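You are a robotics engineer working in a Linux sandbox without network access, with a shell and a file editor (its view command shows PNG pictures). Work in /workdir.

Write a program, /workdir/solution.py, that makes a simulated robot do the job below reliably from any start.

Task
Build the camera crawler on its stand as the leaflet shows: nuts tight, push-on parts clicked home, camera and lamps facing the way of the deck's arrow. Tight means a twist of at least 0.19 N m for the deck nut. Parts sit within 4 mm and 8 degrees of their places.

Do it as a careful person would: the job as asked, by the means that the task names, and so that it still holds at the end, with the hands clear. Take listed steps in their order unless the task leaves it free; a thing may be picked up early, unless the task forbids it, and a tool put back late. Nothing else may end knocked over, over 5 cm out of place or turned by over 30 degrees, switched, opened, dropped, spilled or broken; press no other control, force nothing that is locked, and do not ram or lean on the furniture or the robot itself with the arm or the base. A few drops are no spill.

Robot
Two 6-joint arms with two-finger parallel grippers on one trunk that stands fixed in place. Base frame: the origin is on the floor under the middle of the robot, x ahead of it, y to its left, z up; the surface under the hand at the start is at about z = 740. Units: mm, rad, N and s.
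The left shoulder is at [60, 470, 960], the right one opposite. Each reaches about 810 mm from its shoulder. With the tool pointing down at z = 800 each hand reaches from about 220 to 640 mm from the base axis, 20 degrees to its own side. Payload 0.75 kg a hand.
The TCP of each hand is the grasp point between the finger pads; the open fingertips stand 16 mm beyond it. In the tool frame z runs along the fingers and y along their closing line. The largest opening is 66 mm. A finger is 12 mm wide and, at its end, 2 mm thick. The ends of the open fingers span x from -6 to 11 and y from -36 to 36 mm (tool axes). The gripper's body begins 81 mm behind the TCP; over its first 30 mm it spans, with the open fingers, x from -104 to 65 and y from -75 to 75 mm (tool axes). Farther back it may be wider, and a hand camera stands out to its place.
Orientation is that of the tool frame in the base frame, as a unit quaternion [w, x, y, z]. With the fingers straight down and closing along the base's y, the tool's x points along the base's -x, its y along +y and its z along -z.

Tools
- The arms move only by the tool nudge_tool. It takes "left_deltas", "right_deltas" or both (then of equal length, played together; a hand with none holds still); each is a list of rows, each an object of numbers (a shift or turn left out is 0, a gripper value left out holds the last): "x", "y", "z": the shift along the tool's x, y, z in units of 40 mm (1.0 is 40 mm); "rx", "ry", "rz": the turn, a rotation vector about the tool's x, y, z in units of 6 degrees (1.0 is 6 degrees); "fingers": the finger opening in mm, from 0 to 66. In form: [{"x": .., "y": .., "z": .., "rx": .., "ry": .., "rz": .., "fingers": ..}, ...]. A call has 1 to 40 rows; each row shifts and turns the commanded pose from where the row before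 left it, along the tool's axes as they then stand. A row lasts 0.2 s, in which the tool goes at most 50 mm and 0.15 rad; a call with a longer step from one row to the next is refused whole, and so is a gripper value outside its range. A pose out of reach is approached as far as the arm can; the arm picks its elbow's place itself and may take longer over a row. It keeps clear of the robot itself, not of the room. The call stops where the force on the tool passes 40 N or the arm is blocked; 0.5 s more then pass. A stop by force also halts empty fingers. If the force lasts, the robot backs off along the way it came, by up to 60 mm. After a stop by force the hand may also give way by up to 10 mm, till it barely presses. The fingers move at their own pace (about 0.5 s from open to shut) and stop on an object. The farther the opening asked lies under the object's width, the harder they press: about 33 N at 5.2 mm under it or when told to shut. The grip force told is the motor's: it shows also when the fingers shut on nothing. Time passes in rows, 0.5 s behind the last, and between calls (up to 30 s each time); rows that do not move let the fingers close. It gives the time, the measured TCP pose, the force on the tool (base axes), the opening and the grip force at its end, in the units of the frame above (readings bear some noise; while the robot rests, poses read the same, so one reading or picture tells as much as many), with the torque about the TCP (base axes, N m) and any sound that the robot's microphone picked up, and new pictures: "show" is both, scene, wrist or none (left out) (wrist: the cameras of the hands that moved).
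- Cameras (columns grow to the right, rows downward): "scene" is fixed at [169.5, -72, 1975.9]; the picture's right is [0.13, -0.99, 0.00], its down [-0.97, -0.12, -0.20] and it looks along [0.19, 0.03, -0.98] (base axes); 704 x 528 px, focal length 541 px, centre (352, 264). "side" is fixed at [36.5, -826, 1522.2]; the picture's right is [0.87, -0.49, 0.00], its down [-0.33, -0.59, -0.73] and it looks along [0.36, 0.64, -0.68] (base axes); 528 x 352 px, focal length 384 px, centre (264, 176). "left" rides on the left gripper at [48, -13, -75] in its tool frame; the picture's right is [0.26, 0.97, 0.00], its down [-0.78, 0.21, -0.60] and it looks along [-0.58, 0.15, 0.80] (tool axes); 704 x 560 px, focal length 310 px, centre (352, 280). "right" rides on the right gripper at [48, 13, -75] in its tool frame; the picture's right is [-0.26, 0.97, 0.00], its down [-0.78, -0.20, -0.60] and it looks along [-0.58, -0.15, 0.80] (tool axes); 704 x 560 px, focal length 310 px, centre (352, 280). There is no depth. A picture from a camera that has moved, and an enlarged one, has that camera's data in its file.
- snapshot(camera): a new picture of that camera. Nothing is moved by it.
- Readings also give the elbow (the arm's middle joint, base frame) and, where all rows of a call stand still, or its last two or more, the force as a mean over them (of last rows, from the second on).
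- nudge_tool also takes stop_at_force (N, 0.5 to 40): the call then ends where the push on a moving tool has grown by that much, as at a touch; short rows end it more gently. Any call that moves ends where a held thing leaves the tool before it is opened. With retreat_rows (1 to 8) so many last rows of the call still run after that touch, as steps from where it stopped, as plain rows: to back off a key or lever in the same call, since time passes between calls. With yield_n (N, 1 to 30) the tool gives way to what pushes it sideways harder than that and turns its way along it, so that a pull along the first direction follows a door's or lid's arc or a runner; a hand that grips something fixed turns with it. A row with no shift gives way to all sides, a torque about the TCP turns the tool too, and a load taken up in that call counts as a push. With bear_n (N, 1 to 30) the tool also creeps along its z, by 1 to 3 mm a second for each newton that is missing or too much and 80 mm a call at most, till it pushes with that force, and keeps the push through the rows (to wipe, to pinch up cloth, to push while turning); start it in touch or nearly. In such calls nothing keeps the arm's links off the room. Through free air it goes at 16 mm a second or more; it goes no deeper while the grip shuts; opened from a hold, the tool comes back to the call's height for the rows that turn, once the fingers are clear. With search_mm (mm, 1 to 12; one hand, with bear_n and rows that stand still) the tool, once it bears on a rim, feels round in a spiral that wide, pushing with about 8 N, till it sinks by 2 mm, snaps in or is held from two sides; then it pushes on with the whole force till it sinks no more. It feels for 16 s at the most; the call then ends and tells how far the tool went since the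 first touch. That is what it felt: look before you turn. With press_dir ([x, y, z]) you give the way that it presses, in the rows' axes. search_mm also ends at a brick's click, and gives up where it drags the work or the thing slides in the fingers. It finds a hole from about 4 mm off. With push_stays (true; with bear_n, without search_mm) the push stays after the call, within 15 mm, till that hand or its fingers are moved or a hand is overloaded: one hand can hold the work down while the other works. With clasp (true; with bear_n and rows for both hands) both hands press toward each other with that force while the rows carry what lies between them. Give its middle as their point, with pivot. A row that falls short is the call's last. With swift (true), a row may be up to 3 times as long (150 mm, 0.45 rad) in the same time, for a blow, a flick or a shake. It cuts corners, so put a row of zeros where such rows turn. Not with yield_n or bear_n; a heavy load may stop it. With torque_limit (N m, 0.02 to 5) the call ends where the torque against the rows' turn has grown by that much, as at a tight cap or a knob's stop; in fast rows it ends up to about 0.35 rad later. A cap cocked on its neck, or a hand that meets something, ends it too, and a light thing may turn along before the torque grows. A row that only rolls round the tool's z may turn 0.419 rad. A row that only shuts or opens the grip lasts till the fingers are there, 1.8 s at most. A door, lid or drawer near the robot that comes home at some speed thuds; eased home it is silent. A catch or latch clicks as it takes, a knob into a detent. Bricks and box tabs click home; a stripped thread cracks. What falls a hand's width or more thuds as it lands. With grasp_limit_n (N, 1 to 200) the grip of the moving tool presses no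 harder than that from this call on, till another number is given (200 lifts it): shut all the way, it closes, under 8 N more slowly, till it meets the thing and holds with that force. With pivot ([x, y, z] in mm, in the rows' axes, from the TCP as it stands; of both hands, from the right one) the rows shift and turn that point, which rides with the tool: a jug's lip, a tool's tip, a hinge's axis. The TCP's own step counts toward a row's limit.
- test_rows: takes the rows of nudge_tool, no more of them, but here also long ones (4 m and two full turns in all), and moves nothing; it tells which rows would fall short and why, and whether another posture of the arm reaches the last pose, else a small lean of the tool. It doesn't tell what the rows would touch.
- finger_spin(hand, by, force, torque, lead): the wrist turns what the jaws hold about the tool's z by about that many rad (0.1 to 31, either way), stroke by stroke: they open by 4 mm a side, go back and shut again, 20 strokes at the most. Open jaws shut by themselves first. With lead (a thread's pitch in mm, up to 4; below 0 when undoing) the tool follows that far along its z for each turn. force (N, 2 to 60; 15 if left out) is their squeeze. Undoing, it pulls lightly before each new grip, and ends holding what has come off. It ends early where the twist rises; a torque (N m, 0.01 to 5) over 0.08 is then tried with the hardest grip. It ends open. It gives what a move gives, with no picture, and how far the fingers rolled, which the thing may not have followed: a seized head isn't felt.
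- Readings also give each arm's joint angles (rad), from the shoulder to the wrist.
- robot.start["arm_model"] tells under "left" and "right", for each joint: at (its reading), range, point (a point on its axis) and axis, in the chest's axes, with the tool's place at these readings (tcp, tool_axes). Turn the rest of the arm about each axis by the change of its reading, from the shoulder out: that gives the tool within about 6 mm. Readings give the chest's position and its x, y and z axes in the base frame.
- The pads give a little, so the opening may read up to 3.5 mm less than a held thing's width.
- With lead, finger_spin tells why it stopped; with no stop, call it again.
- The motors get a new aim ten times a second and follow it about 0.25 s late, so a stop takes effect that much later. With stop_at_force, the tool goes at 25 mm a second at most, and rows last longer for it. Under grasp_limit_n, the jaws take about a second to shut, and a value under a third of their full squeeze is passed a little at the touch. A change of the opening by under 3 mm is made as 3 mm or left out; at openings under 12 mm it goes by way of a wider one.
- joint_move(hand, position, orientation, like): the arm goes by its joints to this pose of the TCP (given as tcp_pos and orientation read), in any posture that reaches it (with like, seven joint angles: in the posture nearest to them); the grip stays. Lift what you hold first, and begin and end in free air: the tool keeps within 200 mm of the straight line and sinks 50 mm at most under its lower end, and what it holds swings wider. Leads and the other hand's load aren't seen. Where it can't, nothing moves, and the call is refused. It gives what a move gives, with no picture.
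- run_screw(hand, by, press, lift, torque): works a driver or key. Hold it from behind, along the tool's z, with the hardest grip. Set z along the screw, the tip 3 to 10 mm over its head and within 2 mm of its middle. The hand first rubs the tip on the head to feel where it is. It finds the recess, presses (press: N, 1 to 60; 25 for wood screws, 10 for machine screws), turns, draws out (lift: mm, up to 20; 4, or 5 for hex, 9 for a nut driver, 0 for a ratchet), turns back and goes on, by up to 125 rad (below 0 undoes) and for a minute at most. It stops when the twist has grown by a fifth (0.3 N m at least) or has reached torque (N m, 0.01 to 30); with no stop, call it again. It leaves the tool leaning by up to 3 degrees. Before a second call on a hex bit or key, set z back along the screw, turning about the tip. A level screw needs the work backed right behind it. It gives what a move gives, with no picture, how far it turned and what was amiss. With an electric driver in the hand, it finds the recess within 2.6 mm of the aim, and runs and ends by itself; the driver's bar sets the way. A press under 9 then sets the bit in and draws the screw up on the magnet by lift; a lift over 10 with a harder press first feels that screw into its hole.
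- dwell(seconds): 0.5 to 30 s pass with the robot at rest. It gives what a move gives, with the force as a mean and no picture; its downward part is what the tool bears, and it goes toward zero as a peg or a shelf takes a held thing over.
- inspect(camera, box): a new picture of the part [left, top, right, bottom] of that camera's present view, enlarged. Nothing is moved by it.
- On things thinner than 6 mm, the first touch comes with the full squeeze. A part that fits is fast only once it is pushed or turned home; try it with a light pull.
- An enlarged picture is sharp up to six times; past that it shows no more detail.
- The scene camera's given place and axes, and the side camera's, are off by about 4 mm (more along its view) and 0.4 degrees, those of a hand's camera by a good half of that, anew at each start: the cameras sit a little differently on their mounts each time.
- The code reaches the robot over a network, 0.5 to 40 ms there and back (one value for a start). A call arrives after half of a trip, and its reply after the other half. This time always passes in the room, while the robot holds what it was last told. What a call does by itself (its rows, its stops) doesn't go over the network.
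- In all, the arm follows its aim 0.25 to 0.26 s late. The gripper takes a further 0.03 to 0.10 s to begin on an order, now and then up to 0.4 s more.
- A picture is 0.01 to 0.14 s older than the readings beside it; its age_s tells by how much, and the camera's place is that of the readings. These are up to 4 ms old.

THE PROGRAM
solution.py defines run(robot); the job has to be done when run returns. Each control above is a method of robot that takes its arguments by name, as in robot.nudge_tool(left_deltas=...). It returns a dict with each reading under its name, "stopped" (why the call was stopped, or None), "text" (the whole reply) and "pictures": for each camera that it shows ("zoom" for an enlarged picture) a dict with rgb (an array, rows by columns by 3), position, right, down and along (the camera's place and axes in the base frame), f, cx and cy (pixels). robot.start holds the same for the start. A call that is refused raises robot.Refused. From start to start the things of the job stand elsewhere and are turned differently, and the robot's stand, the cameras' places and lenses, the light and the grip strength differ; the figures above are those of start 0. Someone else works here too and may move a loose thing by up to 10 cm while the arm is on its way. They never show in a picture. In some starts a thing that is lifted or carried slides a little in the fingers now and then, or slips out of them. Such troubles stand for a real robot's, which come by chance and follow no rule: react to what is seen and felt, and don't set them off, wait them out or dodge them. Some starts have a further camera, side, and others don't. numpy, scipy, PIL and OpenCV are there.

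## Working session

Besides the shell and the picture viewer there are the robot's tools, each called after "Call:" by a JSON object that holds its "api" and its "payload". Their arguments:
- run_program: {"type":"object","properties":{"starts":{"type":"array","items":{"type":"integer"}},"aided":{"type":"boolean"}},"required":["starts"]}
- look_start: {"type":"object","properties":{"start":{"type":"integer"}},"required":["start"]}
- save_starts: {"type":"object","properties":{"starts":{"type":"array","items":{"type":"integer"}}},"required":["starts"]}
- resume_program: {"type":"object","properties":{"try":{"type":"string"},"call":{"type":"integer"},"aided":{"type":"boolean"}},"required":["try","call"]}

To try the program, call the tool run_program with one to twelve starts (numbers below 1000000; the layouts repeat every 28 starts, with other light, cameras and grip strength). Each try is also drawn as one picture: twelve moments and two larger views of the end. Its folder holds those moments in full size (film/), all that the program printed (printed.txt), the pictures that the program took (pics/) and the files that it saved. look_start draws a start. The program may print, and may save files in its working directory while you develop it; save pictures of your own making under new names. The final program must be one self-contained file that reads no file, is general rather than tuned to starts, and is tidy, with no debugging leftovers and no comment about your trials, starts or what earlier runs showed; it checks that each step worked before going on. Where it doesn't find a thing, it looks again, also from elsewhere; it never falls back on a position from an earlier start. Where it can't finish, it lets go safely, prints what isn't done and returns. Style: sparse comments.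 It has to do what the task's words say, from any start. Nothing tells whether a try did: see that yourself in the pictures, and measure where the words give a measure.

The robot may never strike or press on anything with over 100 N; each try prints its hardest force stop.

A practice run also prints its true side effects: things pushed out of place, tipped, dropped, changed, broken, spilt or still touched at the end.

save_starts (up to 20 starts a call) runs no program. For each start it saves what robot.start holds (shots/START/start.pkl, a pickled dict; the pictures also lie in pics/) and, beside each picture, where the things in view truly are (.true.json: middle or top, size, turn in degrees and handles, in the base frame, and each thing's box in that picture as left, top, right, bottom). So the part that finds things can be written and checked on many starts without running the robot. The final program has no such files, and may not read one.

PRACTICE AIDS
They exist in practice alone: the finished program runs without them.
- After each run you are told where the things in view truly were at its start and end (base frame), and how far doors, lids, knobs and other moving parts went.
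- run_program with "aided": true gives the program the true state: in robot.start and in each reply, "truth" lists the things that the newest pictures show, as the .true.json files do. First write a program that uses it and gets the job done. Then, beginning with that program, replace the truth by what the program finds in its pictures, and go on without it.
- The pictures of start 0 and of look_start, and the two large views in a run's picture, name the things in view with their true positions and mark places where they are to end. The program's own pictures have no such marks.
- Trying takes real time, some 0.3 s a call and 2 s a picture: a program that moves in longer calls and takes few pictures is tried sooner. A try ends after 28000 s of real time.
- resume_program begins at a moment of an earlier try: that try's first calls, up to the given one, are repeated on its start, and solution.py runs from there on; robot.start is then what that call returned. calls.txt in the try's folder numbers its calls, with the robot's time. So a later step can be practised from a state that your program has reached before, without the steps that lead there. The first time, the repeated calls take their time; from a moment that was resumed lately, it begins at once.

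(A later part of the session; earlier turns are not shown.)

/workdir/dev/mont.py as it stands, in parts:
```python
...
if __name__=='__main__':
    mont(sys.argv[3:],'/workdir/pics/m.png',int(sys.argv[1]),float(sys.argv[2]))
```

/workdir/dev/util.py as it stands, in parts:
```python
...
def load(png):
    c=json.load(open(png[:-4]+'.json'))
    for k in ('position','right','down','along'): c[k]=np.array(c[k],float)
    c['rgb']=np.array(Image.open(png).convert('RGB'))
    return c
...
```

Call:
{"api": "run_program", "payload": {"starts": [2051,2052,2053,2054,2055,2056,2057]}}

```text
start 2051: the program ran to its end; ended at 2630 s after 1423 calls; force stops 0; side effects: none; picture: runs/065_start2051/film.png
truly, at the start (base frame, mm): work stand middle [541.0, 52.0, 768.0], turned 168.0 degrees; crawler chassis middle [456.0, 420.0, 779.0], turned -173.0 degrees; drive wheel unit middle [348.0, -111.0, 769.0], turned 34.0 degrees; drive wheel unit middle [529.0, -289.0, 787.0], turned -90.0 degrees; drive wheel unit middle [619.0, -201.0, 787.0], turned -90.0 degrees; drive wheel unit middle [619.0, -289.0, 787.0], turned -90.0 degrees; battery pack middle [422.0, 242.0, 762.0], turned -84.0 degrees; crawler bumper middle [586.0, -94.0, 750.0], turned 23.0 degrees; crawler bumper middle [335.0, -377.0, 759.0], turned 155.0 degrees; crawler deck middle [558.0, 256.0, 769.0], turned 6.0 degrees; roll bar middle [517.0, -363.0, 799.0], turned 0.0 degrees; roll bar middle [517.0, -409.0, 799.0], turned 0.0 degrees; radio receiver middle [308.0, 305.0, 757.0], turned 103.0 degrees; mast camera middle [636.0, -463.0, 761.0], turned -144.0 degrees; deck nut middle [512.0, -478.0, 752.0], turned -32.0 degrees; deck nut middle [304.0, -80.0, 752.0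], turned -16.0 degrees
truly, at the end (base frame, mm): work stand middle [382.0, -33.0, 768.0], turned 102.0 degrees; crawler chassis middle [382.0, -34.0, 816.0], turned -78.0 degrees; drive wheel unit middle [405.0, 51.0, 810.0], turned 102.0 degrees; drive wheel unit middle [358.0, -118.0, 810.0], turned -78.0 degrees; drive wheel unit middle [438.0, -101.0, 810.0], turned 102.0 degrees; drive wheel unit middle [325.0, 33.0, 810.0], turned -78.0 degrees; battery pack middle [382.0, -34.0, 813.0], turned -78.0 degrees; crawler bumper middle [358.0, 77.0, 806.0], turned -78.0 degrees; crawler bumper middle [405.0, -144.0, 806.0], turned 102.0 degrees; crawler deck middle [383.0, -35.0, 841.0], turned 102.0 degrees; roll bar middle [422.0, -26.0, 883.0], turned 102.0 degrees; roll bar middle [344.0, -43.0, 883.0], turned 102.0 degrees; radio receiver middle [399.0, -116.0, 846.0], turned -78.0 degrees; mast camera middle [382.0, -31.0, 875.0], turned 102.0 degrees; deck nut middle [392.0, -83.0, 846.0], turned -116.0 degrees; deck nut middle [371.0, 15.0, 846.0], turned -37.0 degrees
The crawler is built.

start 2052: the program ran to its end; ended at 3163 s after 1751 calls; force stops 0; side effects: none; picture: runs/065_start2052/film.png
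truly, at the start (base frame, mm): work stand middle [521.0, 131.0, 768.0], turned -94.0 degrees; crawler chassis middle [443.0, 580.0, 777.0], turned 170.0 degrees; drive wheel unit middle [492.0, -35.0, 772.0], turned 171.0 degrees; drive wheel unit middle [529.0, -189.0, 787.0], turned -90.0 degrees; drive wheel unit middle [652.0, -384.0, 769.0], turned 174.0 degrees; drive wheel unit middle [619.0, -189.0, 787.0], turned -90.0 degrees; battery pack middle [420.0, 362.0, 762.0], turned -90.0 degrees; crawler bumper middle [338.0, -234.0, 759.0], turned 31.0 degrees; crawler bumper middle [352.0, -406.0, 750.0], turned 3.0 degrees; crawler deck middle [599.0, 339.0, 767.0], turned -82.0 degrees; roll bar middle [517.0, -263.0, 799.0], turned 0.0 degrees; roll bar middle [517.0, -309.0, 799.0], turned 0.0 degrees; radio receiver middle [302.0, 440.0, 752.0], turned -178.0 degrees; mast camera middle [540.0, -395.0, 760.0], turned -170.0 degrees; deck nut middle [471.0, -357.0, 752.0], turned 84.0 degrees; deck nut middle [412.0, 114.0, 752.0], turned -55.0 degrees
truly, at the end (base frame, mm): work stand middle [392.0, 111.0, 768.0], turned -115.0 degrees; crawler chassis middle [392.0, 111.0, 816.0], turned 65.0 degrees; drive wheel unit middle [388.0, 198.0, 810.0], turned -115.0 degrees; drive wheel unit middle [396.0, 23.0, 810.0], turned 65.0 degrees; drive wheel unit middle [462.0, 163.0, 810.0], turned 65.0 degrees; drive wheel unit middle [322.0, 57.0, 810.0], turned -115.0 degrees; crawler bumper middle [344.0, 8.0, 806.0], turned -115.0 degrees; crawler bumper middle [440.0, 213.0, 806.0], turned -115.0 degrees; crawler deck middle [391.0, 112.0, 841.0], turned 65.0 degrees; roll bar middle [427.0, 95.0, 883.0], turned 65.0 degrees; roll bar middle [355.0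, 129.0, 883.0], turned -115.0 degrees; radio receiver middle [356.0, 36.0, 846.0], turned 65.0 degrees; mast camera middle [393.0, 115.0, 875.0], turned 64.0 degrees; deck nut middle [371.0, 65.0, 846.0], turned 53.0 degrees; deck nut middle [413.0, 156.0, 846.0], turned -63.0 degrees; head lamp middle [399.0, 199.0, 852.0], turned 65.0 degrees
The crawler is built.

start 2053: the program ran to its end; ended at 2985 s after 1681 calls; force stops 0; side effects: none; picture: runs/065_start2053/film.png
truly, at the start (base frame, mm): work stand middle [520.0, 120.0, 768.0], turned -90.0 degrees; crawler chassis middle [530.0, 610.0, 777.0], turned -169.0 degrees; drive wheel unit middle [529.0, -101.0, 787.0], turned -90.0 degrees; drive wheel unit middle [529.0, -189.0, 787.0], turned -90.0 degrees; drive wheel unit middle [620.0, 38.0, 768.0], turned 180.0 degrees; drive wheel unit middle [619.0, -189.0, 787.0], turned -90.0 degrees; battery pack middle [416.0, 323.0, 762.0], turned -105.0 degrees; crawler bumper middle [573.0, -433.0, 750.0], turned -7.0 degrees; crawler bumper middle [383.0, -311.0, 759.0], turned -90.0 degrees; crawler deck middle [558.0, 384.0, 769.0], turned 2.0 degrees; roll bar middle [517.0, -263.0, 799.0], turned 0.0 degrees; roll bar middle [517.0, -309.0, 799.0], turned 0.0 degrees; radio receiver middle [331.0, 367.0, 761.0], turned 150.0 degrees; mast camera middle [665.0, -371.0, 760.0], turned -10.0 degrees; deck nut middle [412.0, 110.0, 752.0], turned 118.0 degrees; deck nut middle [334.0, -84.0, 761.0], turned -35.0 degrees
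truly, at the end (base frame, mm): work stand middle [426.0, 77.0, 768.0], turned -140.0 degrees; crawler chassis middle [426.0, 77.0, 816.0], turned -140.0 degrees; drive wheel unit middle [341.0, 58.0, 810.0], turned -140.0 degrees; drive wheel unit middle [393.0, -4.0, 810.0], turned 40.0 degrees; drive wheel unit middle [460.0, 159.0, 810.0], turned -140.0 degrees; drive wheel unit middle [512.0, 96.0, 810.0], turned 40.0 degrees; battery pack middle [427.0, 77.0, 813.0], turned 40.0 degrees; crawler bumper middle [513.0, 150.0, 806.0], turned -140.0 degrees; crawler bumper middle [340.0, 5.0, 806.0], turned 40.0 degrees; crawler deck middle [427.0, 77.0, 841.0], turned 40.0 degrees; roll bar middle [402.0, 108.0, 883.0], turned 40.0 degrees; roll bar middle [453.0, 46.0, 883.0], turned 40.0 degrees; radio receiver middle [364.0, 24.0, 846.0], turned 39.0 degrees; mast camera middle [430.0, 80.0, 875.0], turned 40.0 degrees; deck nut middle [464.0, 109.0, 846.0], turned 98.0 degrees; deck nut middle [388.0, 45.0, 846.0], turned -79.0 degrees
The crawler is built.

start 2054: the program ran to its end; ended at 2852 s after 1602 calls; force stops 0; side effects: none; picture: runs/065_start2054/film.png
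truly, at the start (base frame, mm): work stand middle [564.0, 139.0, 768.0], turned 114.0 degrees; crawler chassis middle [475.0, 547.0, 779.0], turned 93.0 degrees; drive wheel unit middle [500.0, -34.0, 772.0], turned -175.0 degrees; drive wheel unit middle [533.0, -189.0, 787.0], turned -90.0 degrees; drive wheel unit middle [623.0, -101.0, 787.0], turned -90.0 degrees; drive wheel unit middle [387.0, -263.0, 777.0], turned -112.0 degrees; battery pack middle [424.0, 353.0, 762.0], turned -85.0 degrees; crawler bumper middle [663.0, -308.0, 759.0], turned -64.0 degrees; crawler bumper middle [398.0, -366.0, 755.0], turned -139.0 degrees; crawler deck middle [560.0, 365.0, 769.0], turned 5.0 degrees; roll bar middle [521.0, -263.0, 799.0], turned 0.0 degrees; roll bar middle [521.0, -309.0, 799.0], turned 0.0 degrees; radio receiver middle [328.0, 293.0, 759.0], turned 88.0 degrees; mast camera middle [615.0, -365.0, 760.0], turned 29.0 degrees; deck nut middle [394.0, 221.0, 752.0], turned 56.0 degrees; deck nut middle [397.0, 51.0, 752.0], turned -78.0 degrees
truly, at the end (base frame, mm): work stand middle [410.0, 63.0, 768.0], turned 61.0 degrees; crawler chassis middle [410.0, 64.0, 816.0], turned -119.0 degrees; drive wheel unit middle [408.0, -24.0, 810.0], turned 61.0 degrees; drive wheel unit middle [337.0, 15.0, 810.0], turned -119.0 degrees; drive wheel unit middle [412.0, 152.0, 810.0], turned -119.0 degrees; drive wheel unit middle [483.0, 112.0, 810.0], turned 61.0 degrees; battery pack middle [410.0, 63.0, 813.0], turned -119.0 degrees; crawler bumper middle [355.0, -35.0, 806.0], turned 61.0 degrees; crawler bumper middle [464.0, 162.0, 806.0], turned 61.0 degrees; crawler deck middle [410.0, 63.0, 841.0], turned 61.0 degrees; roll bar middle [445.0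, 43.0, 883.0], turned 61.0 degrees; roll bar middle [375.0, 83.0, 883.0], turned -119.0 degrees; radio receiver middle [370.0, -10.0, 846.0], turned 61.0 degrees; mast camera middle [412.0, 66.0, 875.0], turned 61.0 degrees; deck nut middle [434.0, 107.0, 846.0], turned 16.0 degrees; deck nut middle [386.0, 20.0, 846.0], turned -91.0 degrees
The crawler is built.

start 2055: the program ran to its end; ended at 2188 s after 1193 calls; force stops 1, the hardest at 41 N; side effects: none; picture: runs/065_start2055/film.png
truly, at the start (base frame, mm): work stand middle [560.0, 325.0, 768.0], turned -21.0 degrees; crawler chassis middle [491.0, 774.0, 778.0], turned -56.0 degrees; drive wheel unit middle [529.0, 99.0, 787.0], turned -90.0 degrees; drive wheel unit middle [529.0, 11.0, 787.0], turned -90.0 degrees; drive wheel unit middle [619.0, 99.0, 787.0], turned -90.0 degrees; drive wheel unit middle [619.0, 11.0, 787.0], turned -90.0 degrees; battery pack middle [411.0, 499.0, 762.0], turned -113.0 degrees; crawler bumper middle [380.0, -214.0, 750.0], turned -72.0 degrees; crawler bumper middle [362.0, -120.0, 759.0], turned -63.0 degrees; crawler deck middle [558.0, 548.0, 769.0], turned 0.0 degrees; roll bar middle [517.0, -63.0, 799.0], turned 0.0 degrees; roll bar middle [517.0, -109.0, 799.0], turned 0.0 degrees; radio receiver middle [353.0, 306.0, 752.0], turned -39.0 degrees; mast camera middle [432.0, 185.0, 760.0], turned -113.0 degrees; deck nut middle [611.0, 200.0, 752.0], turned -17.0 degrees; deck nut middle [332.0, 80.0, 761.0], turned -27.0 degrees
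truly, at the end (base frame, mm): work stand middle [455.0, 344.0, 768.0], turned 12.0 degrees; crawler chassis middle [455.0, 344.0, 816.0], turned -168.0 degrees; drive wheel unit middle [522.0, 400.0, 810.0], turned -168.0 degrees; drive wheel unit middle [387.0, 287.0, 810.0], turned 12.0 degrees; drive wheel unit middle [539.0, 320.0, 810.0], turned 13.0 degrees; drive wheel unit middle [370.0, 367.0, 810.0], turned -167.0 degrees; battery pack middle [454.0, 344.0, 813.0], turned -168.0 degrees; crawler bumper middle [565.0, 367.0, 806.0], turned -168.0 degrees; crawler bumper middle [344.0, 320.0, 806.0], turned 12.0 degrees; crawler deck middle [455.0, 344.0, 841.0], turned 12.0 degrees; roll bar middle [446.0, 383.0, 883.0], turned 12.0 degrees; roll bar middle [463.0, 304.0, 883.0], turned 12.0 degrees; radio receiver middle [374.0, 326.0, 846.0], turned 12.0 degrees; mast camera middle [459.0, 344.0, 875.0], turned 12.0 degrees; deck nut middle [503.0, 354.0, 846.0], turned -77.0 degrees; deck nut middle [406.0, 333.0, 846.0], turned -21.0 degrees
The crawler is built.

start 2056: the program ran to its end; ended at 2399 s after 1340 calls; force stops 0; side effects: none; picture: runs/065_start2056/film.png
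truly, at the start (base frame, mm): work stand middle [515.0, 44.0, 768.0], turned 174.0 degrees; crawler chassis middle [512.0, 469.0, 779.0], turned -111.0 degrees; drive wheel unit middle [479.0, -151.0, 787.0], turned -90.0 degrees; drive wheel unit middle [479.0, -239.0, 787.0], turned -90.0 degrees; drive wheel unit middle [569.0, -151.0, 787.0], turned -90.0 degrees; drive wheel unit middle [569.0, -239.0, 787.0], turned -90.0 degrees; battery pack middle [356.0, 345.0, 762.0], turned -98.0 degrees; crawler bumper middle [325.0, 56.0, 750.0], turned 95.0 degrees; crawler bumper middle [660.0, -437.0, 750.0], turned 85.0 degrees; crawler deck middle [500.0, 257.0, 769.0], turned -13.0 degrees; roll bar middle [467.0, -313.0, 799.0], turned 0.0 degrees; roll bar middle [467.0, -359.0, 799.0], turned 0.0 degrees; radio receiver middle [352.0, 168.0, 752.0], turned -91.0 degrees; mast camera middle [360.0, -429.0, 759.0], turned -162.0 degrees; deck nut middle [313.0, 5.0, 752.0], turned 124.0 degrees; deck nut middle [388.0, -311.0, 761.0], turned 70.0 degrees
truly, at the end (base frame, mm): work stand middle [364.0, 43.0, 768.0], turned -132.0 degrees; crawler chassis middle [365.0, 43.0, 816.0], turned 48.0 degrees; drive wheel unit middle [343.0, -42.0, 810.0], turned 48.0 degrees; drive wheel unit middle [447.0, 73.0, 810.0], turned 48.0 degrees; drive wheel unit middle [387.0, 128.0, 810.0], turned -132.0 degrees; drive wheel unit middle [282.0, 13.0, 810.0], turned -132.0 degrees; battery pack middle [365.0, 44.0, 813.0], turned -132.0 degrees; crawler bumper middle [441.0, 126.0, 806.0], turned 48.0 degrees; crawler bumper middle [289.0, -40.0, 806.0], turned 48.0 degrees; crawler deck middle [365.0, 43.0, 841.0], turned -132.0 degrees; roll bar middle [395.0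, 16.0, 883.0], turned 48.0 degrees; roll bar middle [336.0, 70.0, 883.0], turned 48.0 degrees; radio receiver middle [421.0, 104.0, 846.0], turned -133.0 degrees; mast camera middle [362.0, 40.0, 875.0], turned -134.0 degrees; deck nut middle [399.0, 80.0, 846.0], turned 111.0 degrees; deck nut middle [331.0, 6.0, 846.0], turned 103.0 degrees
The crawler is built.

start 2057: the program ran to its end; ended at 2591 s after 1401 calls; force stops 0; side effects: none; picture: runs/065_start2057/film.png
truly, at the start (base frame, mm): work stand middle [489.0, 58.0, 768.0], turned -135.0 degrees; crawler chassis middle [429.0, 461.0, 779.0], turned 1.0 degrees; drive wheel unit middle [322.0, -38.0, 768.0], turned -117.0 degrees; drive wheel unit middle [479.0, -239.0, 787.0], turned -90.0 degrees; drive wheel unit middle [569.0, -151.0, 787.0], turned -90.0 degrees; drive wheel unit middle [569.0, -239.0, 787.0], turned -90.0 degrees; battery pack middle [357.0, 321.0, 762.0], turned -89.0 degrees; crawler bumper middle [507.0, -448.0, 750.0], turned -18.0 degrees; crawler bumper middle [286.0, -379.0, 759.0], turned -7.0 degrees; crawler deck middle [494.0, 324.0, 769.0], turned 1.0 degrees; roll bar middle [467.0, -313.0, 799.0], turned 0.0 degrees; roll bar middle [467.0, -359.0, 799.0], turned 0.0 degrees; radio receiver middle [610.0, 197.0, 752.0], turned 28.0 degrees; mast camera middle [653.0, -348.0, 760.0], turned 33.0 degrees; deck nut middle [352.0, -416.0, 752.0], turned 175.0 degrees; deck nut middle [619.0, -78.0, 752.0], turned -24.0 degrees
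truly, at the end (base frame, mm): work stand middle [368.0, -32.0, 768.0], turned 168.0 degrees; crawler chassis middle [368.0, -32.0, 816.0], turned 167.0 degrees; drive wheel unit middle [453.0, -10.0, 810.0], turned 167.0 degrees; drive wheel unit middle [301.0, 25.0, 810.0], turned 167.0 degrees; drive wheel unit middle [282.0, -55.0, 810.0], turned -13.0 degrees; drive wheel unit middle [435.0, -89.0, 810.0], turned -12.0 degrees; battery pack middle [367.0, -32.0, 813.0], turned 167.0 degrees; crawler bumper middle [257.0, -8.0, 806.0], turned -12.0 degrees; crawler bumper middle [477.0, -57.0, 806.0], turned 167.0 degrees; crawler deck middle [368.0, -33.0, 841.0], turned 167.0 degrees; roll bar middle [359.0, -72.0, 883.0], turned -13.0 degrees; roll bar middle [376.0, 6.0, 883.0], turned -13.0 degrees; radio receiver middle [449.0, -51.0, 846.0], turned -13.0 degrees; mast camera middle [364.0, -32.0, 875.0], turned 166.0 degrees; deck nut middle [319.0, -21.0, 846.0], turned 131.0 degrees; deck nut middle [416.0, -43.0, 846.0], turned -25.0 degrees
The crawler is built.
```

```bash
cd /workdir/runs; ls 065_start2055; grep -i -n 'stop\|force' 065_start2055/calls.txt | head; cat 065_start2055/printed.txt | tail -3; ls 065_start2051/pics | sort -n | tail -8 | tr '\n' ' '; python3 - <<'EOF'
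import cv2,glob,json,numpy as np,os
ends={2051:(382,-33),2052:(392,111),2053:(426,77),2054:(410,63),2055:(455,344),2056:(364,43),2057:(368,-32)}
ims=[]
for s,c in ends.items():
    best=None
    fs=sorted(glob.glob(f'065_start{s}/pics/*.json'),key=lambda p:int(os.path.basename(p).split('_')[0]))
    for p in fs[-6:]:
        d=json.load(open(p)); print(s,os.path.basename(p),np.round(d['position']),round(d['f']),end='; ')
    print()
EOF
```

```text
calls.txt
film
film.png
pics
printed.txt
solution.py
The crawler is built.
1477_zoom.json 1477_zoom.png 1478_zoom.json 1478_zoom.png 1480_zoom.json 1480_zoom.png 1481_zoom.json 1481_zoom.png 2051 1474_zoom.json [293.  -7. 996.] 317; 2051 1475_zoom.json [293.  -7. 996.] 530; 2051 1477_zoom.json [ 234.  -37. 1024.] 493; 2051 1478_zoom.json [ 234.  -37. 1024.] 774; 2051 1480_zoom.json [264.  63. 993.] 491; 2051 1481_zoom.json [264.  63. 993.] 540; 
2052 1805_zoom.json [530. 258. 925.] 602; 2052 1806_zoom.json [530. 258. 925.] 527; 2052 1808_zoom.json [ 432.  204. 1020.] 448; 2052 1809_zoom.json [ 432.  204. 1020.] 603; 2052 1811_zoom.json [ 365.  240. 1022.] 504; 2052 1812_zoom.json [ 365.  240. 1022.] 612; 
2053 1733_zoom.json [577. 214. 933.] 618; 2053 1734_zoom.json [577. 214. 934.] 663; 2053 1736_zoom.json [324.  85. 995.] 329; 2053 1737_zoom.json [324.  85. 995.] 636; 2053 1739_zoom.json [ 295.  120. 1023.] 526; 2053 1740_zoom.json [ 295.  120. 1023.] 724; 
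2054 1653_zoom.json [487. 262. 926.] 670; 2054 1654_zoom.json [487. 262. 926.] 626; 2054 1656_zoom.json [ 454.  158. 1018.] 415; 2054 1657_zoom.json [ 454.  158. 1018.] 574; 2054 1659_zoom.json [ 392.  196. 1022.] 499; 2054 1660_zoom.json [ 392.  196. 1022.] 596; 
2055 1240_zoom.json [386. 418. 995.] 310; 2055 1241_zoom.json [386. 418. 995.] 571; 2055 1243_zoom.json [ 349.  333. 1021.] 578; 2055 1244_zoom.json [ 349.  333. 1021.] 580; 2055 1246_zoom.json [ 387.  473. 1019.] 548; 2055 1247_zoom.json [ 387.  473. 1019.] 542; 
2056 1389_zoom.json [ 236.  100. 1023.] 517; 2056 1390_zoom.json [ 235.  100. 1023.] 793; 2056 1393_zoom.json [ 287.  181. 1013.] 582; 2056 1394_zoom.json [ 287.  181. 1013.] 548; 2056 1396_zoom.json [ 444.  117. 1016.] 480; 2056 1397_zoom.json [ 444.  117. 1016.] 576; 
2057 1452_zoom.json [ 334.  127. 1011.] 495; 2057 1453_zoom.json [ 334.  127. 1011.] 739; 2057 1455_zoom.json [ 434.  109. 1020.] 560; 2057 1456_zoom.json [ 434.  109. 1020.] 535; 2057 1458_zoom.json [ 347.   59. 1004.] 457; 2057 1459_zoom.json [ 347.   59. 1004.] 578; 
```

```bash
cd /workdir/runs; cat > ../dev/ends.py <<'EOF'
import cv2,glob,json,numpy as np,os,sys
rows=[]
for r in sorted(glob.glob(f'/workdir/runs/{sys.argv[1]}_*')):
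    fs=sorted(glob.glob(f'{r}/pics/*.png'),key=lambda p:int(os.path.basename(p).split('_')[0]))
    for p in (fs[-4],fs[-2]):
        im=cv2.imread(p); k=400/max(im.shape[:2]); im=cv2.resize(im,None,fx=k,fy=k,interpolation=cv2.INTER_AREA)
        im=np.pad(im,((0,400-im.shape[0]),(0,400-im.shape[1]),(0,0)))[:330]; cv2.putText(im,r[-4:],(4,18),0,0.6,(255,0,255),2); rows.append(im)
rows+= [rows[0]*0]*(-len(rows)%4)
cv2.imwrite('/workdir/pics/m.png',np.vstack([np.hstack(rows[i:i+4]) for i in range(0,len(rows),4)]))
EOF
python3 ../dev/ends.py 065
```

```text
(no output)
```

View /workdir/pics/m.png

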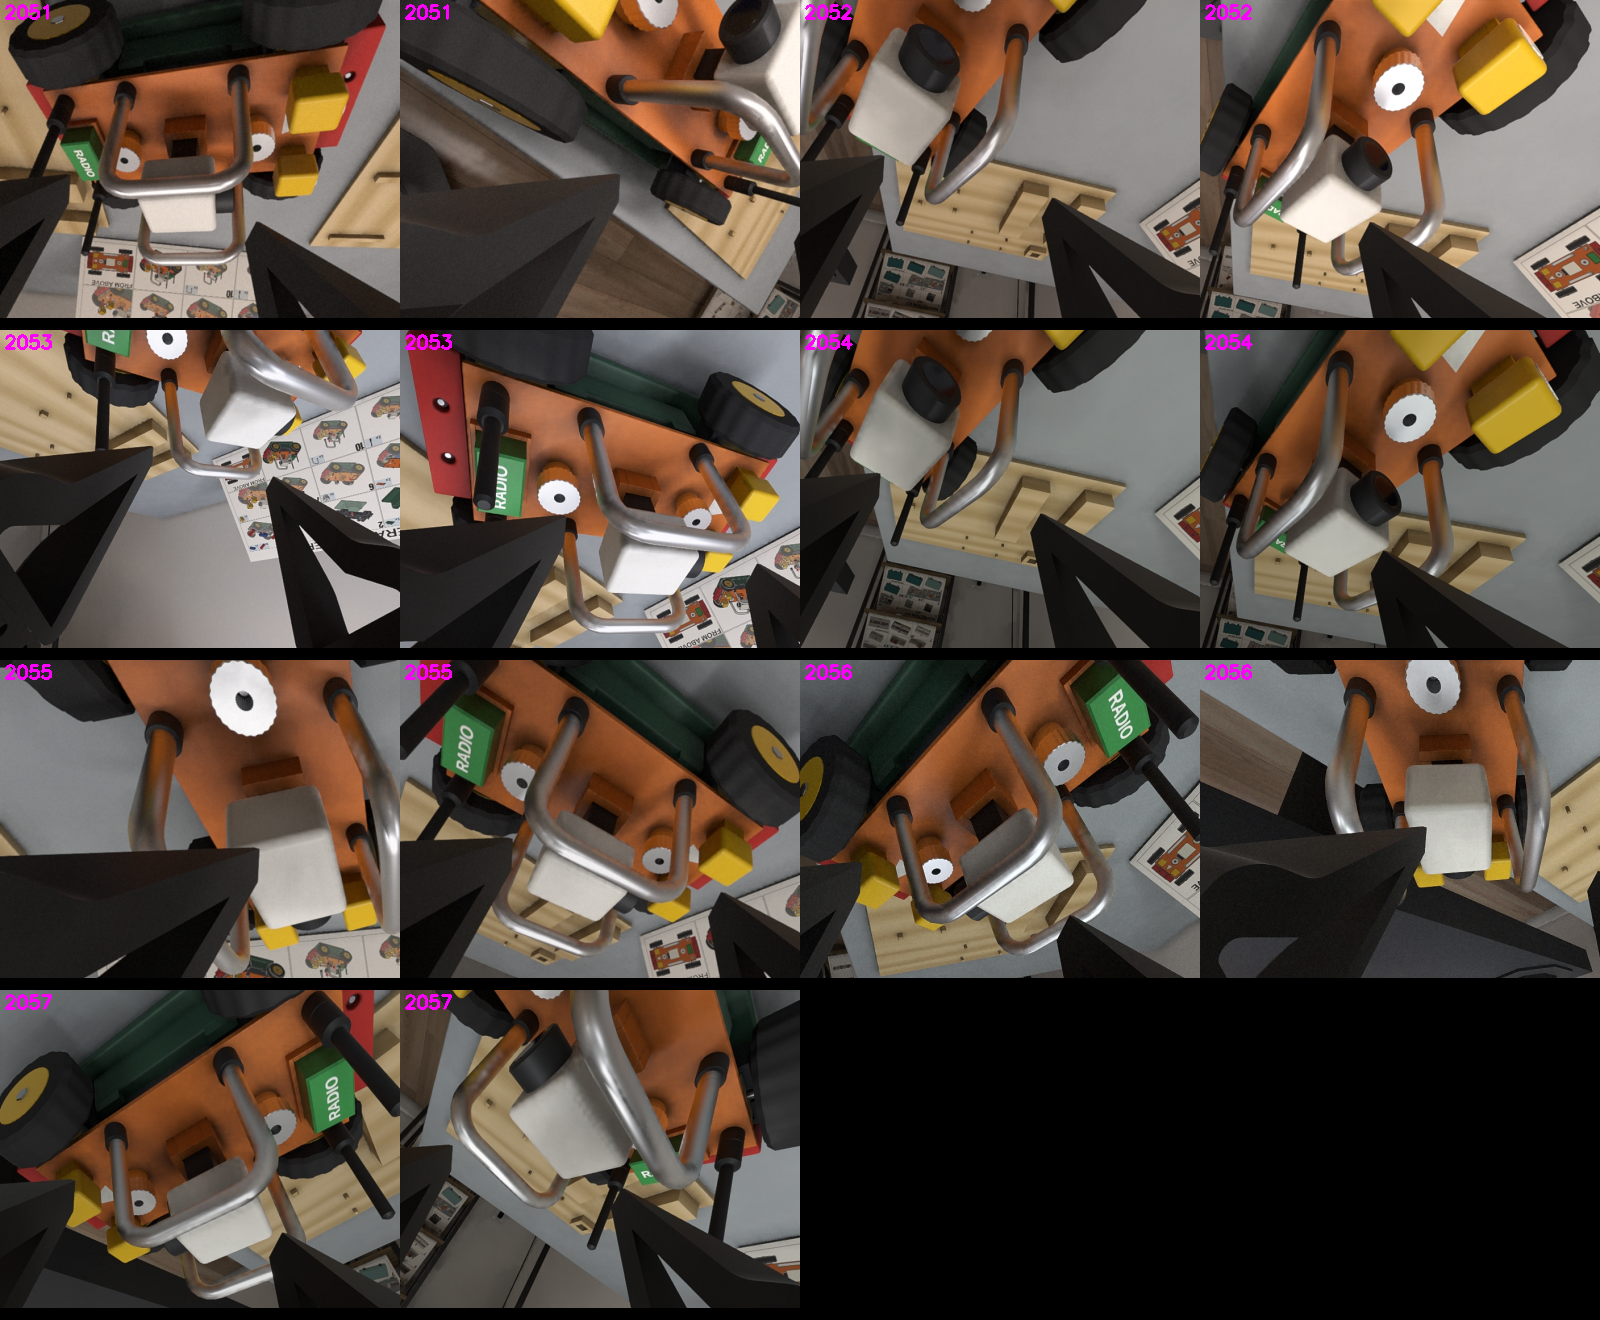

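View /workdir/runs/065_start2055/film.png

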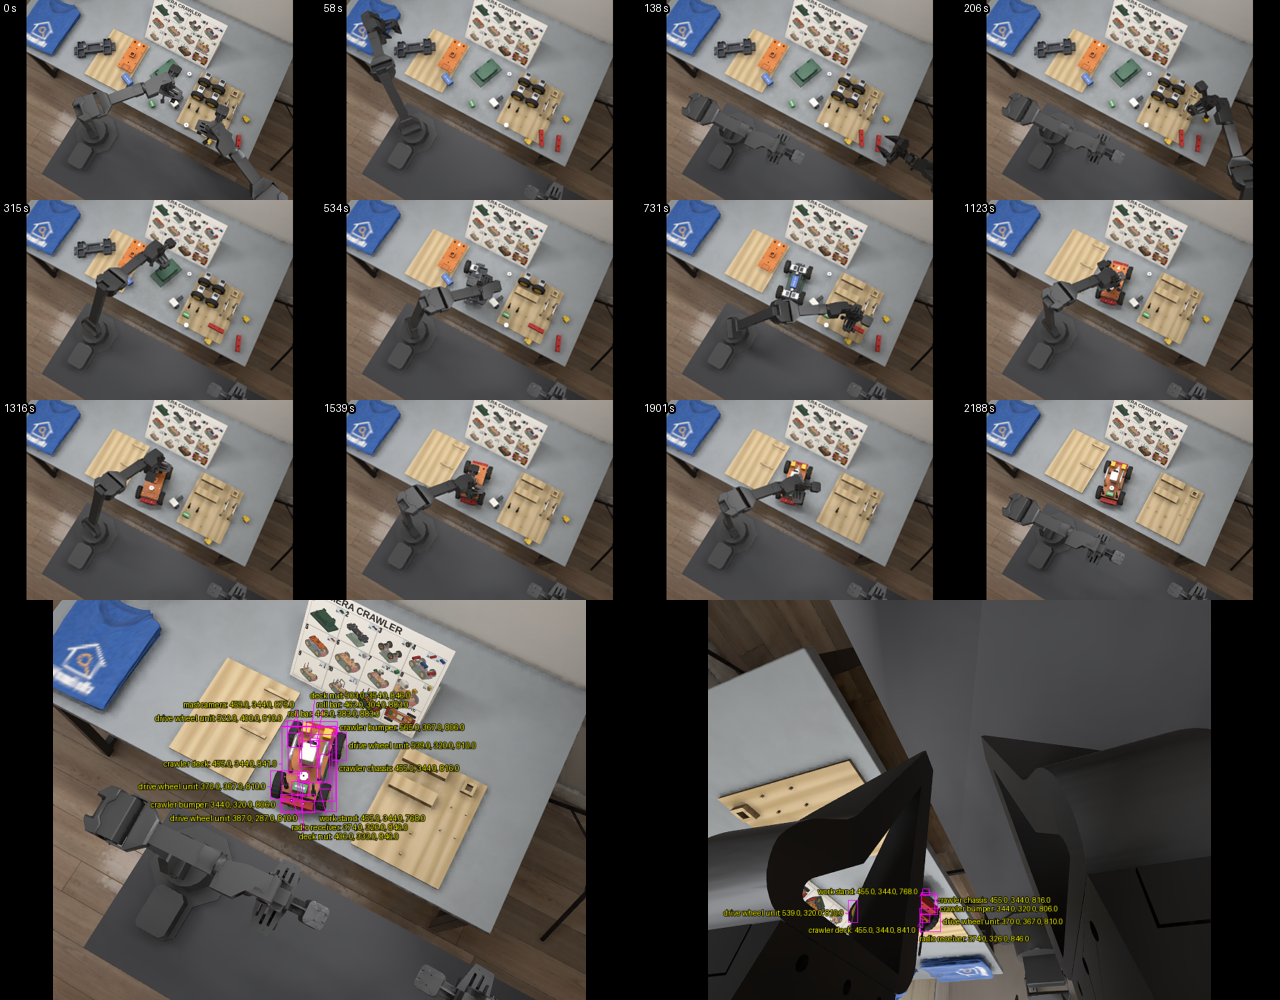

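Call:
{"api": "run_program", "payload": {"starts": [2058,2059,2060,2061,2062,2063,2064]}}

```text
start 2058: the program ran to its end; ended at 3104 s after 1773 calls; force stops 0; side effects: none; picture: runs/066_start2058/film.png
truly, at the start (base frame, mm): work stand middle [577.0, 256.0, 768.0], turned 166.0 degrees; crawler chassis middle [448.0, 617.0, 779.0], turned 165.0 degrees; drive wheel unit middle [620.0, -277.0, 768.0], turned -1.0 degrees; drive wheel unit middle [529.0, -89.0, 787.0], turned -90.0 degrees; drive wheel unit middle [512.0, 95.0, 768.0], turned -140.0 degrees; drive wheel unit middle [690.0, -201.0, 768.0], turned -179.0 degrees; battery pack middle [413.0, 487.0, 762.0], turned -87.0 degrees; crawler bumper middle [376.0, 63.0, 750.0], turned 81.0 degrees; crawler bumper middle [532.0, -324.0, 750.0], turned -14.0 degrees; crawler deck middle [557.0, 462.0, 769.0], turned 0.0 degrees; roll bar middle [517.0, -163.0, 799.0], turned 0.0 degrees; roll bar middle [517.0, -209.0, 799.0], turned 0.0 degrees; radio receiver middle [534.0, 363.0, 752.0], turned 32.0 degrees; mast camera middle [621.0, 125.0, 760.0], turned 37.0 degrees; deck nut middle [478.0, -279.0, 752.0], turned -132.0 degrees; deck nut middle [302.0, -146.0, 752.0], turned 164.0 degrees
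truly, at the end (base frame, mm): work stand middle [437.0, 273.0, 768.0], turned 137.0 degrees; crawler chassis middle [437.0, 273.0, 816.0], turned 137.0 degrees; drive wheel unit middle [466.0, 190.0, 810.0], turned -43.0 degrees; drive wheel unit middle [408.0, 356.0, 810.0], turned 137.0 degrees; drive wheel unit middle [521.0, 250.0, 810.0], turned 137.0 degrees; drive wheel unit middle [352.0, 297.0, 810.0], turned -43.0 degrees; battery pack middle [437.0, 273.0, 813.0], turned -43.0 degrees; crawler bumper middle [519.0, 196.0, 806.0], turned 137.0 degrees; crawler bumper middle [354.0, 350.0, 806.0], turned 137.0 degrees; crawler deck middle [435.0, 273.0, 841.0], turned -43.0 degrees; roll bar middle [408.0, 244.0, 883.0], turned 137.0 degrees; roll bar middle [463.0, 302.0, 883.0], turned 137.0 degrees; radio receiver middle [375.0, 330.0, 846.0], turned -44.0 degrees; mast camera middle [438.0, 270.0, 875.0], turned -43.0 degrees; deck nut middle [400.0, 307.0, 846.0], turned -138.0 degrees; deck nut middle [473.0, 239.0, 846.0], turned -158.0 degrees
The crawler is built.

start 2059: the program ran to its end; ended at 3003 s after 1666 calls; force stops 0; side effects: none; picture: runs/066_start2059/film.png
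truly, at the start (base frame, mm): work stand middle [579.0, 46.0, 768.0], turned -24.0 degrees; crawler chassis middle [558.0, 471.0, 778.0], turned 77.0 degrees; drive wheel unit middle [563.0, -465.0, 769.0], turned 176.0 degrees; drive wheel unit middle [529.0, -289.0, 787.0], turned -90.0 degrees; drive wheel unit middle [716.0, -235.0, 768.0], turned 19.0 degrees; drive wheel unit middle [567.0, -126.0, 768.0], turned 90.0 degrees; battery pack middle [421.0, 210.0, 762.0], turned -105.0 degrees; crawler bumper middle [349.0, -380.0, 759.0], turned -47.0 degrees; crawler bumper middle [317.0, -216.0, 756.0], turned -13.0 degrees; crawler deck middle [561.0, 255.0, 769.0], turned 0.0 degrees; roll bar middle [517.0, -363.0, 799.0], turned 0.0 degrees; roll bar middle [517.0, -409.0, 799.0], turned 0.0 degrees; radio receiver middle [337.0, 5.0, 752.0], turned 55.0 degrees; mast camera middle [454.0, -134.0, 761.0], turned -92.0 degrees; deck nut middle [423.0, 63.0, 752.0], turned 100.0 degrees; deck nut middle [410.0, 7.0, 752.0], turned 148.0 degrees
truly, at the end (base frame, mm): work stand middle [400.0, -55.0, 768.0], turned -23.0 degrees; crawler chassis middle [400.0, -56.0, 816.0], turned -23.0 degrees; drive wheel unit middle [456.0, -123.0, 810.0], turned -23.0 degrees; drive wheel unit middle [488.0, -48.0, 810.0], turned 157.0 degrees; drive wheel unit middle [312.0, -63.0, 810.0], turned -23.0 degrees; drive wheel unit middle [344.0, 12.0, 810.0], turned 157.0 degrees; crawler bumper middle [504.0, -99.0, 806.0], turned 157.0 degrees; crawler bumper middle [295.0, -12.0, 806.0], turned -23.0 degrees; crawler deck middle [399.0, -56.0, 841.0], turned -23.0 degrees; roll bar middle [415.0, -19.0, 883.0], turned -23.0 degrees; roll bar middle [384.0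, -93.0, 883.0], turned 157.0 degrees; radio receiver middle [323.0, -23.0, 846.0], turned 157.0 degrees; mast camera middle [403.0, -57.0, 875.0], turned -23.0 degrees; deck nut middle [446.0, -75.0, 846.0], turned 36.0 degrees; deck nut middle [354.0, -36.0, 846.0], turned 123.0 degrees; head lamp middle [463.0, -116.0, 852.0], turned -23.0 degrees
The crawler is built.

start 2060: the program ran to its end; ended at 2540 s after 1454 calls; force stops 0; side effects: none; picture: runs/066_start2060/film.png
truly, at the start (base frame, mm): work stand middle [579.0, -14.0, 768.0], turned 36.0 degrees; crawler chassis middle [454.0, 435.0, 779.0], turned 174.0 degrees; drive wheel unit middle [697.0, -402.0, 768.0], turned -163.0 degrees; drive wheel unit middle [514.0, -288.0, 787.0], turned -89.0 degrees; drive wheel unit middle [636.0, -257.0, 787.0], turned 88.0 degrees; drive wheel unit middle [571.0, -487.0, 768.0], turned 10.0 degrees; battery pack middle [417.0, 277.0, 762.0], turned -87.0 degrees; crawler bumper middle [353.0, -376.0, 759.0], turned 6.0 degrees; crawler bumper middle [419.0, -438.0, 758.0], turned -25.0 degrees; crawler deck middle [564.0, 227.0, 764.0], turned -133.0 degrees; roll bar middle [504.0, -362.0, 799.0], turned 1.0 degrees; roll bar middle [505.0, -408.0, 799.0], turned 1.0 degrees; radio receiver middle [412.0, 183.0, 752.0], turned -96.0 degrees; mast camera middle [581.0, -159.0, 760.0], turned -178.0 degrees; deck nut middle [412.0, -26.0, 752.0], turned 119.0 degrees; deck nut middle [317.0, -294.0, 761.0], turned 121.0 degrees
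truly, at the end (base frame, mm): work stand middle [420.0, -72.0, 768.0], turned -22.0 degrees; crawler chassis middle [420.0, -73.0, 816.0], turned -22.0 degrees; drive wheel unit middle [364.0, -6.0, 810.0], turned 158.0 degrees; drive wheel unit middle [332.0, -82.0, 810.0], turned -23.0 degrees; drive wheel unit middle [508.0, -64.0, 810.0], turned 158.0 degrees; drive wheel unit middle [477.0, -140.0, 810.0], turned -22.0 degrees; battery pack middle [420.0, -73.0, 813.0], turned -22.0 degrees; crawler bumper middle [316.0, -30.0, 806.0], turned -23.0 degrees; crawler bumper middle [525.0, -116.0, 806.0], turned 158.0 degrees; crawler deck middle [420.0, -73.0, 841.0], turned -22.0 degrees; roll bar middle [405.0, -110.0, 883.0], turned -22.0 degrees; roll bar middle [435.0, -37.0, 883.0], turned -23.0 degrees; radio receiver middle [343.0, -42.0, 846.0], turned 157.0 degrees; mast camera middle [424.0, -75.0, 875.0], turned -21.0 degrees; deck nut middle [374.0, -54.0, 846.0], turned 60.0 degrees; deck nut middle [466.0, -92.0, 846.0], turned 56.0 degrees
The crawler is built.

start 2061: the program ran to its end; ended at 2359 s after 1339 calls; force stops 0; side effects: none; picture: runs/066_start2061/film.png
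truly, at the start (base frame, mm): work stand middle [531.0, 130.0, 768.0], turned 78.0 degrees; crawler chassis middle [387.0, 582.0, 778.0], turned 155.0 degrees; drive wheel unit middle [516.0, -33.0, 770.0], turned 65.0 degrees; drive wheel unit middle [479.0, -189.0, 787.0], turned -90.0 degrees; drive wheel unit middle [653.0, -332.0, 768.0], turned 88.0 degrees; drive wheel unit middle [305.0, -42.0, 772.0], turned 160.0 degrees; battery pack middle [370.0, 362.0, 762.0], turned -90.0 degrees; crawler bumper middle [356.0, -426.0, 750.0], turned 106.0 degrees; crawler bumper middle [333.0, -311.0, 759.0], turned -90.0 degrees; crawler deck middle [512.0, 322.0, 769.0], turned 14.0 degrees; roll bar middle [467.0, -263.0, 799.0], turned 0.0 degrees; roll bar middle [467.0, -309.0, 799.0], turned 0.0 degrees; radio receiver middle [296.0, 258.0, 752.0], turned -121.0 degrees; mast camera middle [339.0, -241.0, 769.0], turned -92.0 degrees; deck nut middle [411.0, 14.0, 752.0], turned -120.0 degrees; deck nut middle [433.0, -78.0, 761.0], turned -102.0 degrees
truly, at the end (base frame, mm): work stand middle [342.0, 92.0, 768.0], turned 64.0 degrees; crawler chassis middle [341.0, 92.0, 816.0], turned 64.0 degrees; drive wheel unit middle [412.0, 144.0, 810.0], turned 64.0 degrees; drive wheel unit middle [344.0, 5.0, 810.0], turned 64.0 degrees; drive wheel unit middle [271.0, 40.0, 810.0], turned -116.0 degrees; drive wheel unit middle [339.0, 180.0, 810.0], turned -116.0 degrees; battery pack middle [341.0, 92.0, 813.0], turned -116.0 degrees; crawler bumper middle [390.0, 194.0, 806.0], turned 64.0 degrees; crawler bumper middle [291.0, -9.0, 806.0], turned -117.0 degrees; crawler deck middle [342.0, 92.0, 841.0], turned 64.0 degrees; roll bar middle [305.0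, 109.0, 883.0], turned -116.0 degrees; roll bar middle [377.0, 74.0, 883.0], turned -116.0 degrees; radio receiver middle [306.0, 17.0, 846.0], turned -116.0 degrees; mast camera middle [343.0, 95.0, 875.0], turned 64.0 degrees; deck nut middle [363.0, 137.0, 846.0], turned -146.0 degrees; deck nut middle [320.0, 47.0, 846.0], turned 166.0 degrees
The crawler is built.

start 2062: the program ran to its end; ended at 3132 s after 1815 calls; force stops 0; side effects: none; picture: runs/066_start2062/film.png
truly, at the start (base frame, mm): work stand middle [488.0, 196.0, 768.0], turned -149.0 degrees; crawler chassis middle [438.0, 648.0, 779.0], turned 42.0 degrees; drive wheel unit middle [479.0, -51.0, 787.0], turned -90.0 degrees; drive wheel unit middle [479.0, -139.0, 787.0], turned -90.0 degrees; drive wheel unit middle [653.0, -298.0, 768.0], turned 164.0 degrees; drive wheel unit middle [569.0, -139.0, 787.0], turned -90.0 degrees; battery pack middle [369.0, 439.0, 762.0], turned -88.0 degrees; crawler bumper middle [566.0, -391.0, 750.0], turned -74.0 degrees; crawler bumper middle [306.0, -126.0, 759.0], turned -60.0 degrees; crawler deck middle [506.0, 443.0, 769.0], turned 2.0 degrees; roll bar middle [467.0, -213.0, 799.0], turned 0.0 degrees; roll bar middle [467.0, -259.0, 799.0], turned 0.0 degrees; radio receiver middle [349.0, 282.0, 752.0], turned -104.0 degrees; mast camera middle [588.0, 23.0, 763.0], turned 68.0 degrees; deck nut middle [468.0, 54.0, 752.0], turned 104.0 degrees; deck nut middle [263.0, -202.0, 752.0], turned 31.0 degrees
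truly, at the end (base frame, mm): work stand middle [312.0, 91.0, 768.0], turned -100.0 degrees; crawler chassis middle [312.0, 91.0, 816.0], turned -100.0 degrees; drive wheel unit middle [365.0, 161.0, 810.0], turned 81.0 degrees; drive wheel unit middle [285.0, 175.0, 810.0], turned -101.0 degrees; drive wheel unit middle [339.0, 8.0, 810.0], turned 80.0 degrees; drive wheel unit middle [258.0, 21.0, 810.0], turned -99.0 degrees; battery pack middle [311.0, 92.0, 813.0], turned -100.0 degrees; crawler bumper middle [292.0, -20.0, 806.0], turned -100.0 degrees; crawler bumper middle [331.0, 202.0, 806.0], turned 80.0 degrees; crawler deck middle [311.0, 91.0, 841.0], turned -100.0 degrees; roll bar middle [272.0, 98.0, 883.0], turned 80.0 degrees; roll bar middle [351.0, 85.0, 883.0], turned 80.0 degrees; radio receiver middle [326.0, 173.0, 846.0], turned 79.0 degrees; mast camera middle [311.0, 87.0, 875.0], turned -100.0 degrees; deck nut middle [320.0, 141.0, 846.0], turned 30.0 degrees; deck nut middle [303.0, 42.0, 846.0], turned 0.0 degrees
The crawler is built.

start 2063: the program ran to its end; ended at 2701 s after 1489 calls; force stops 0; side effects: none; picture: runs/066_start2063/film.png
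truly, at the start (base frame, mm): work stand middle [502.0, 31.0, 768.0], turned 72.0 degrees; crawler chassis middle [444.0, 555.0, 779.0], turned -145.0 degrees; drive wheel unit middle [504.0, -149.0, 787.0], turned -90.0 degrees; drive wheel unit middle [503.0, -237.0, 787.0], turned -90.0 degrees; drive wheel unit middle [594.0, -149.0, 787.0], turned -90.0 degrees; drive wheel unit middle [630.0, -283.0, 775.0], turned 86.0 degrees; battery pack middle [442.0, 360.0, 762.0], turned -89.0 degrees; crawler bumper middle [627.0, -498.0, 750.0], turned 83.0 degrees; crawler bumper middle [333.0, -205.0, 759.0], turned 40.0 degrees; crawler deck middle [541.0, 300.0, 764.0], turned 81.0 degrees; roll bar middle [491.0, -311.0, 799.0], turned 0.0 degrees; roll bar middle [491.0, -357.0, 799.0], turned 0.0 degrees; radio receiver middle [360.0, 318.0, 761.0], turned -173.0 degrees; mast camera middle [619.0, -411.0, 763.0], turned -113.0 degrees; deck nut middle [363.0, -448.0, 752.0], turned -8.0 degrees; deck nut middle [326.0, -40.0, 752.0], turned -126.0 degrees
truly, at the end (base frame, mm): work stand middle [399.0, 19.0, 768.0], turned 113.0 degrees; crawler chassis middle [399.0, 19.0, 816.0], turned 113.0 degrees; drive wheel unit middle [392.0, -69.0, 810.0], turned -67.0 degrees; drive wheel unit middle [467.0, -37.0, 810.0], turned 113.0 degrees; drive wheel unit middle [331.0, 75.0, 810.0], turned -67.0 degrees; drive wheel unit middle [407.0, 106.0, 810.0], turned 113.0 degrees; battery pack middle [400.0, 18.0, 813.0], turned -67.0 degrees; crawler bumper middle [443.0, -86.0, 806.0], turned 113.0 degrees; crawler bumper middle [355.0, 122.0, 806.0], turned -67.0 degrees; crawler deck middle [399.0, 18.0, 841.0], turned 112.0 degrees; roll bar middle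 [436.0, 33.0, 883.0], turned 112.0 degrees; roll bar middle [362.0, 3.0, 883.0], turned 112.0 degrees; radio receiver middle [430.0, -59.0, 846.0], turned -67.0 degrees; mast camera middle [398.0, 22.0, 875.0], turned 113.0 degrees; deck nut middle [419.0, -27.0, 846.0], turned 17.0 degrees; deck nut middle [380.0, 65.0, 846.0], turned -155.0 degrees
The crawler is built.

start 2064: the program ran to its end; ended at 2492 s after 1395 calls; force stops 0; side effects: none; picture: runs/066_start2064/film.png
truly, at the start (base frame, mm): work stand middle [511.0, -26.0, 768.0], turned 179.0 degrees; crawler chassis middle [441.0, 458.0, 779.0], turned 77.0 degrees; drive wheel unit middle [505.0, -125.0, 771.0], turned 12.0 degrees; drive wheel unit middle [529.0, -289.0, 787.0], turned -90.0 degrees; drive wheel unit middle [619.0, -201.0, 787.0], turned -90.0 degrees; drive wheel unit middle [634.0, -318.0, 787.0], turned 45.0 degrees; battery pack middle [408.0, 257.0, 762.0], turned -93.0 degrees; crawler bumper middle [383.0, -359.0, 759.0], turned -90.0 degrees; crawler bumper middle [458.0, -501.0, 750.0], turned -128.0 degrees; crawler deck middle [545.0, 250.0, 769.0], turned -3.0 degrees; roll bar middle [517.0, -363.0, 799.0], turned 0.0 degrees; roll bar middle [517.0, -409.0, 799.0], turned 0.0 degrees; radio receiver middle [321.0, 289.0, 761.0], turned 21.0 degrees; mast camera middle [673.0, -447.0, 760.0], turned 5.0 degrees; deck nut middle [299.0, -404.0, 752.0], turned 10.0 degrees; deck nut middle [351.0, -80.0, 752.0], turned -53.0 degrees
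truly, at the end (base frame, mm): work stand middle [402.0, -50.0, 768.0], turned -180.0 degrees; crawler chassis middle [402.0, -50.0, 816.0], turned 1.0 degrees; drive wheel unit middle [325.0, -92.0, 810.0], turned 1.0 degrees; drive wheel unit middle [324.0, -10.0, 810.0], turned -179.0 degrees; drive wheel unit middle [480.0, -90.0, 810.0], turned 1.0 degrees; drive wheel unit middle [479.0, -8.0, 810.0], turned -179.0 degrees; battery pack middle [403.0, -51.0, 813.0], turned 1.0 degrees; crawler bumper middle [289.0, -52.0, 806.0], turned 1.0 degrees; crawler bumper middle [515.0, -49.0, 806.0], turned -180.0 degrees; crawler deck middle [402.0, -51.0, 841.0], turned 1.0 degrees; roll bar middle [402.0, -91.0, 883.0], turned 1.0 degrees; roll bar middle [401.0, -10.0, 883.0], turned 1.0 degrees; radio receiver middle [319.0, -52.0, 846.0], turned -180.0 degrees; mast camera middle [406.0, -51.0, 875.0], turned 1.0 degrees; deck nut middle [452.0, -50.0, 846.0], turned 123.0 degrees; deck nut middle [352.0, -51.0, 846.0], turned -39.0 degrees
The crawler is built.
```

```bash
cd /workdir/dev; python3 ends.py 066; grep -n 'def tighten' -A48 p8_job.py | cut -c1-170
```

```text
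829:    def tighten(self, seat):
830-        """Screw the nut down stroke by stroke, till it is tight or the fingers keep slipping on it at twist enough."""
831-        tools = shift(z=6) @ seat.T @ np.array(spins(90)) @ shift(z=18 + PAD[2]) @ turn(EY, 180)
832-        arm, tool = self.handiest(tools, 34)
833-        centre, drags, twists = tool[:3, 3].copy(), [], [0.0]
834-        self.travel(arm, raised(arm, tool, 45), 34)
835-        try:
836-            for stroke in range(13):
837-                start = arm.solve(frame(centre - min(0.86 * stroke, 6) * EZ, tool[:3, :3]))
838-                start[5] = -2.75
839-                arm.follow([np.r_[arm.q[:5], start[5]]])
840-                if not stroke:
841-                    arm.reach(raised(arm, arm.forward(start), 22), 1.0, 2, PAD * EZ)
842-                arm.reach(arm.forward(start), 0.7, 3, PAD * EZ)
843-                arm.grip(0)
844-                if not 20 < arm.width < 27:
845-                    raise Trouble("the nut is not between the fingers")
846-                twist, places = self.stroke(arm, drags)
847-                twists = sorted(twists + [twist])
848-                seat.threaded |= twist > 0.12
849-                if twists[-1] > TIGHT or twists[-2] > TIGHT - 0.06:
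850-                    seat.fast = True
851-                    return
852-                if len(places) == 5:
853-                    centre[:2] = np.mean(places, 0)[:2]
854-                arm.follow([arm.q], free=False)
855-                arm.grip(34)
856-        finally:
857-            arm.follow([arm.q], free=False)
858-            arm.grip(34)
859-            self.withdraw(arm)
860-
861-    def finish(self, seat):
862-        """See that the part on this seat is home and fast; else it is loose again."""
863-        off, sights, down = None, [], 0
864-        for attempt in range(4):
865-            if not seat.fast:
866-                off = self.look_at_seat(seat, sights)
867-            trace("truth", seat)  #D
868-            home = off is not None and seat.holds(off, 6 if down else 2.5)
869-            if seat.fast or home and seat.kind is not NUT and down >= 3 * seat.push_on:
870-                seat.done = True
871-                return
872-            if not attempt and self.level_crawler():
873-                return
874-            if off is None or attempt == 3 or seat.astray(off):
875-                break
876-            if seat.kind is NUT and off[2, 3] < 9:
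877-                self.tighten(seat)
```

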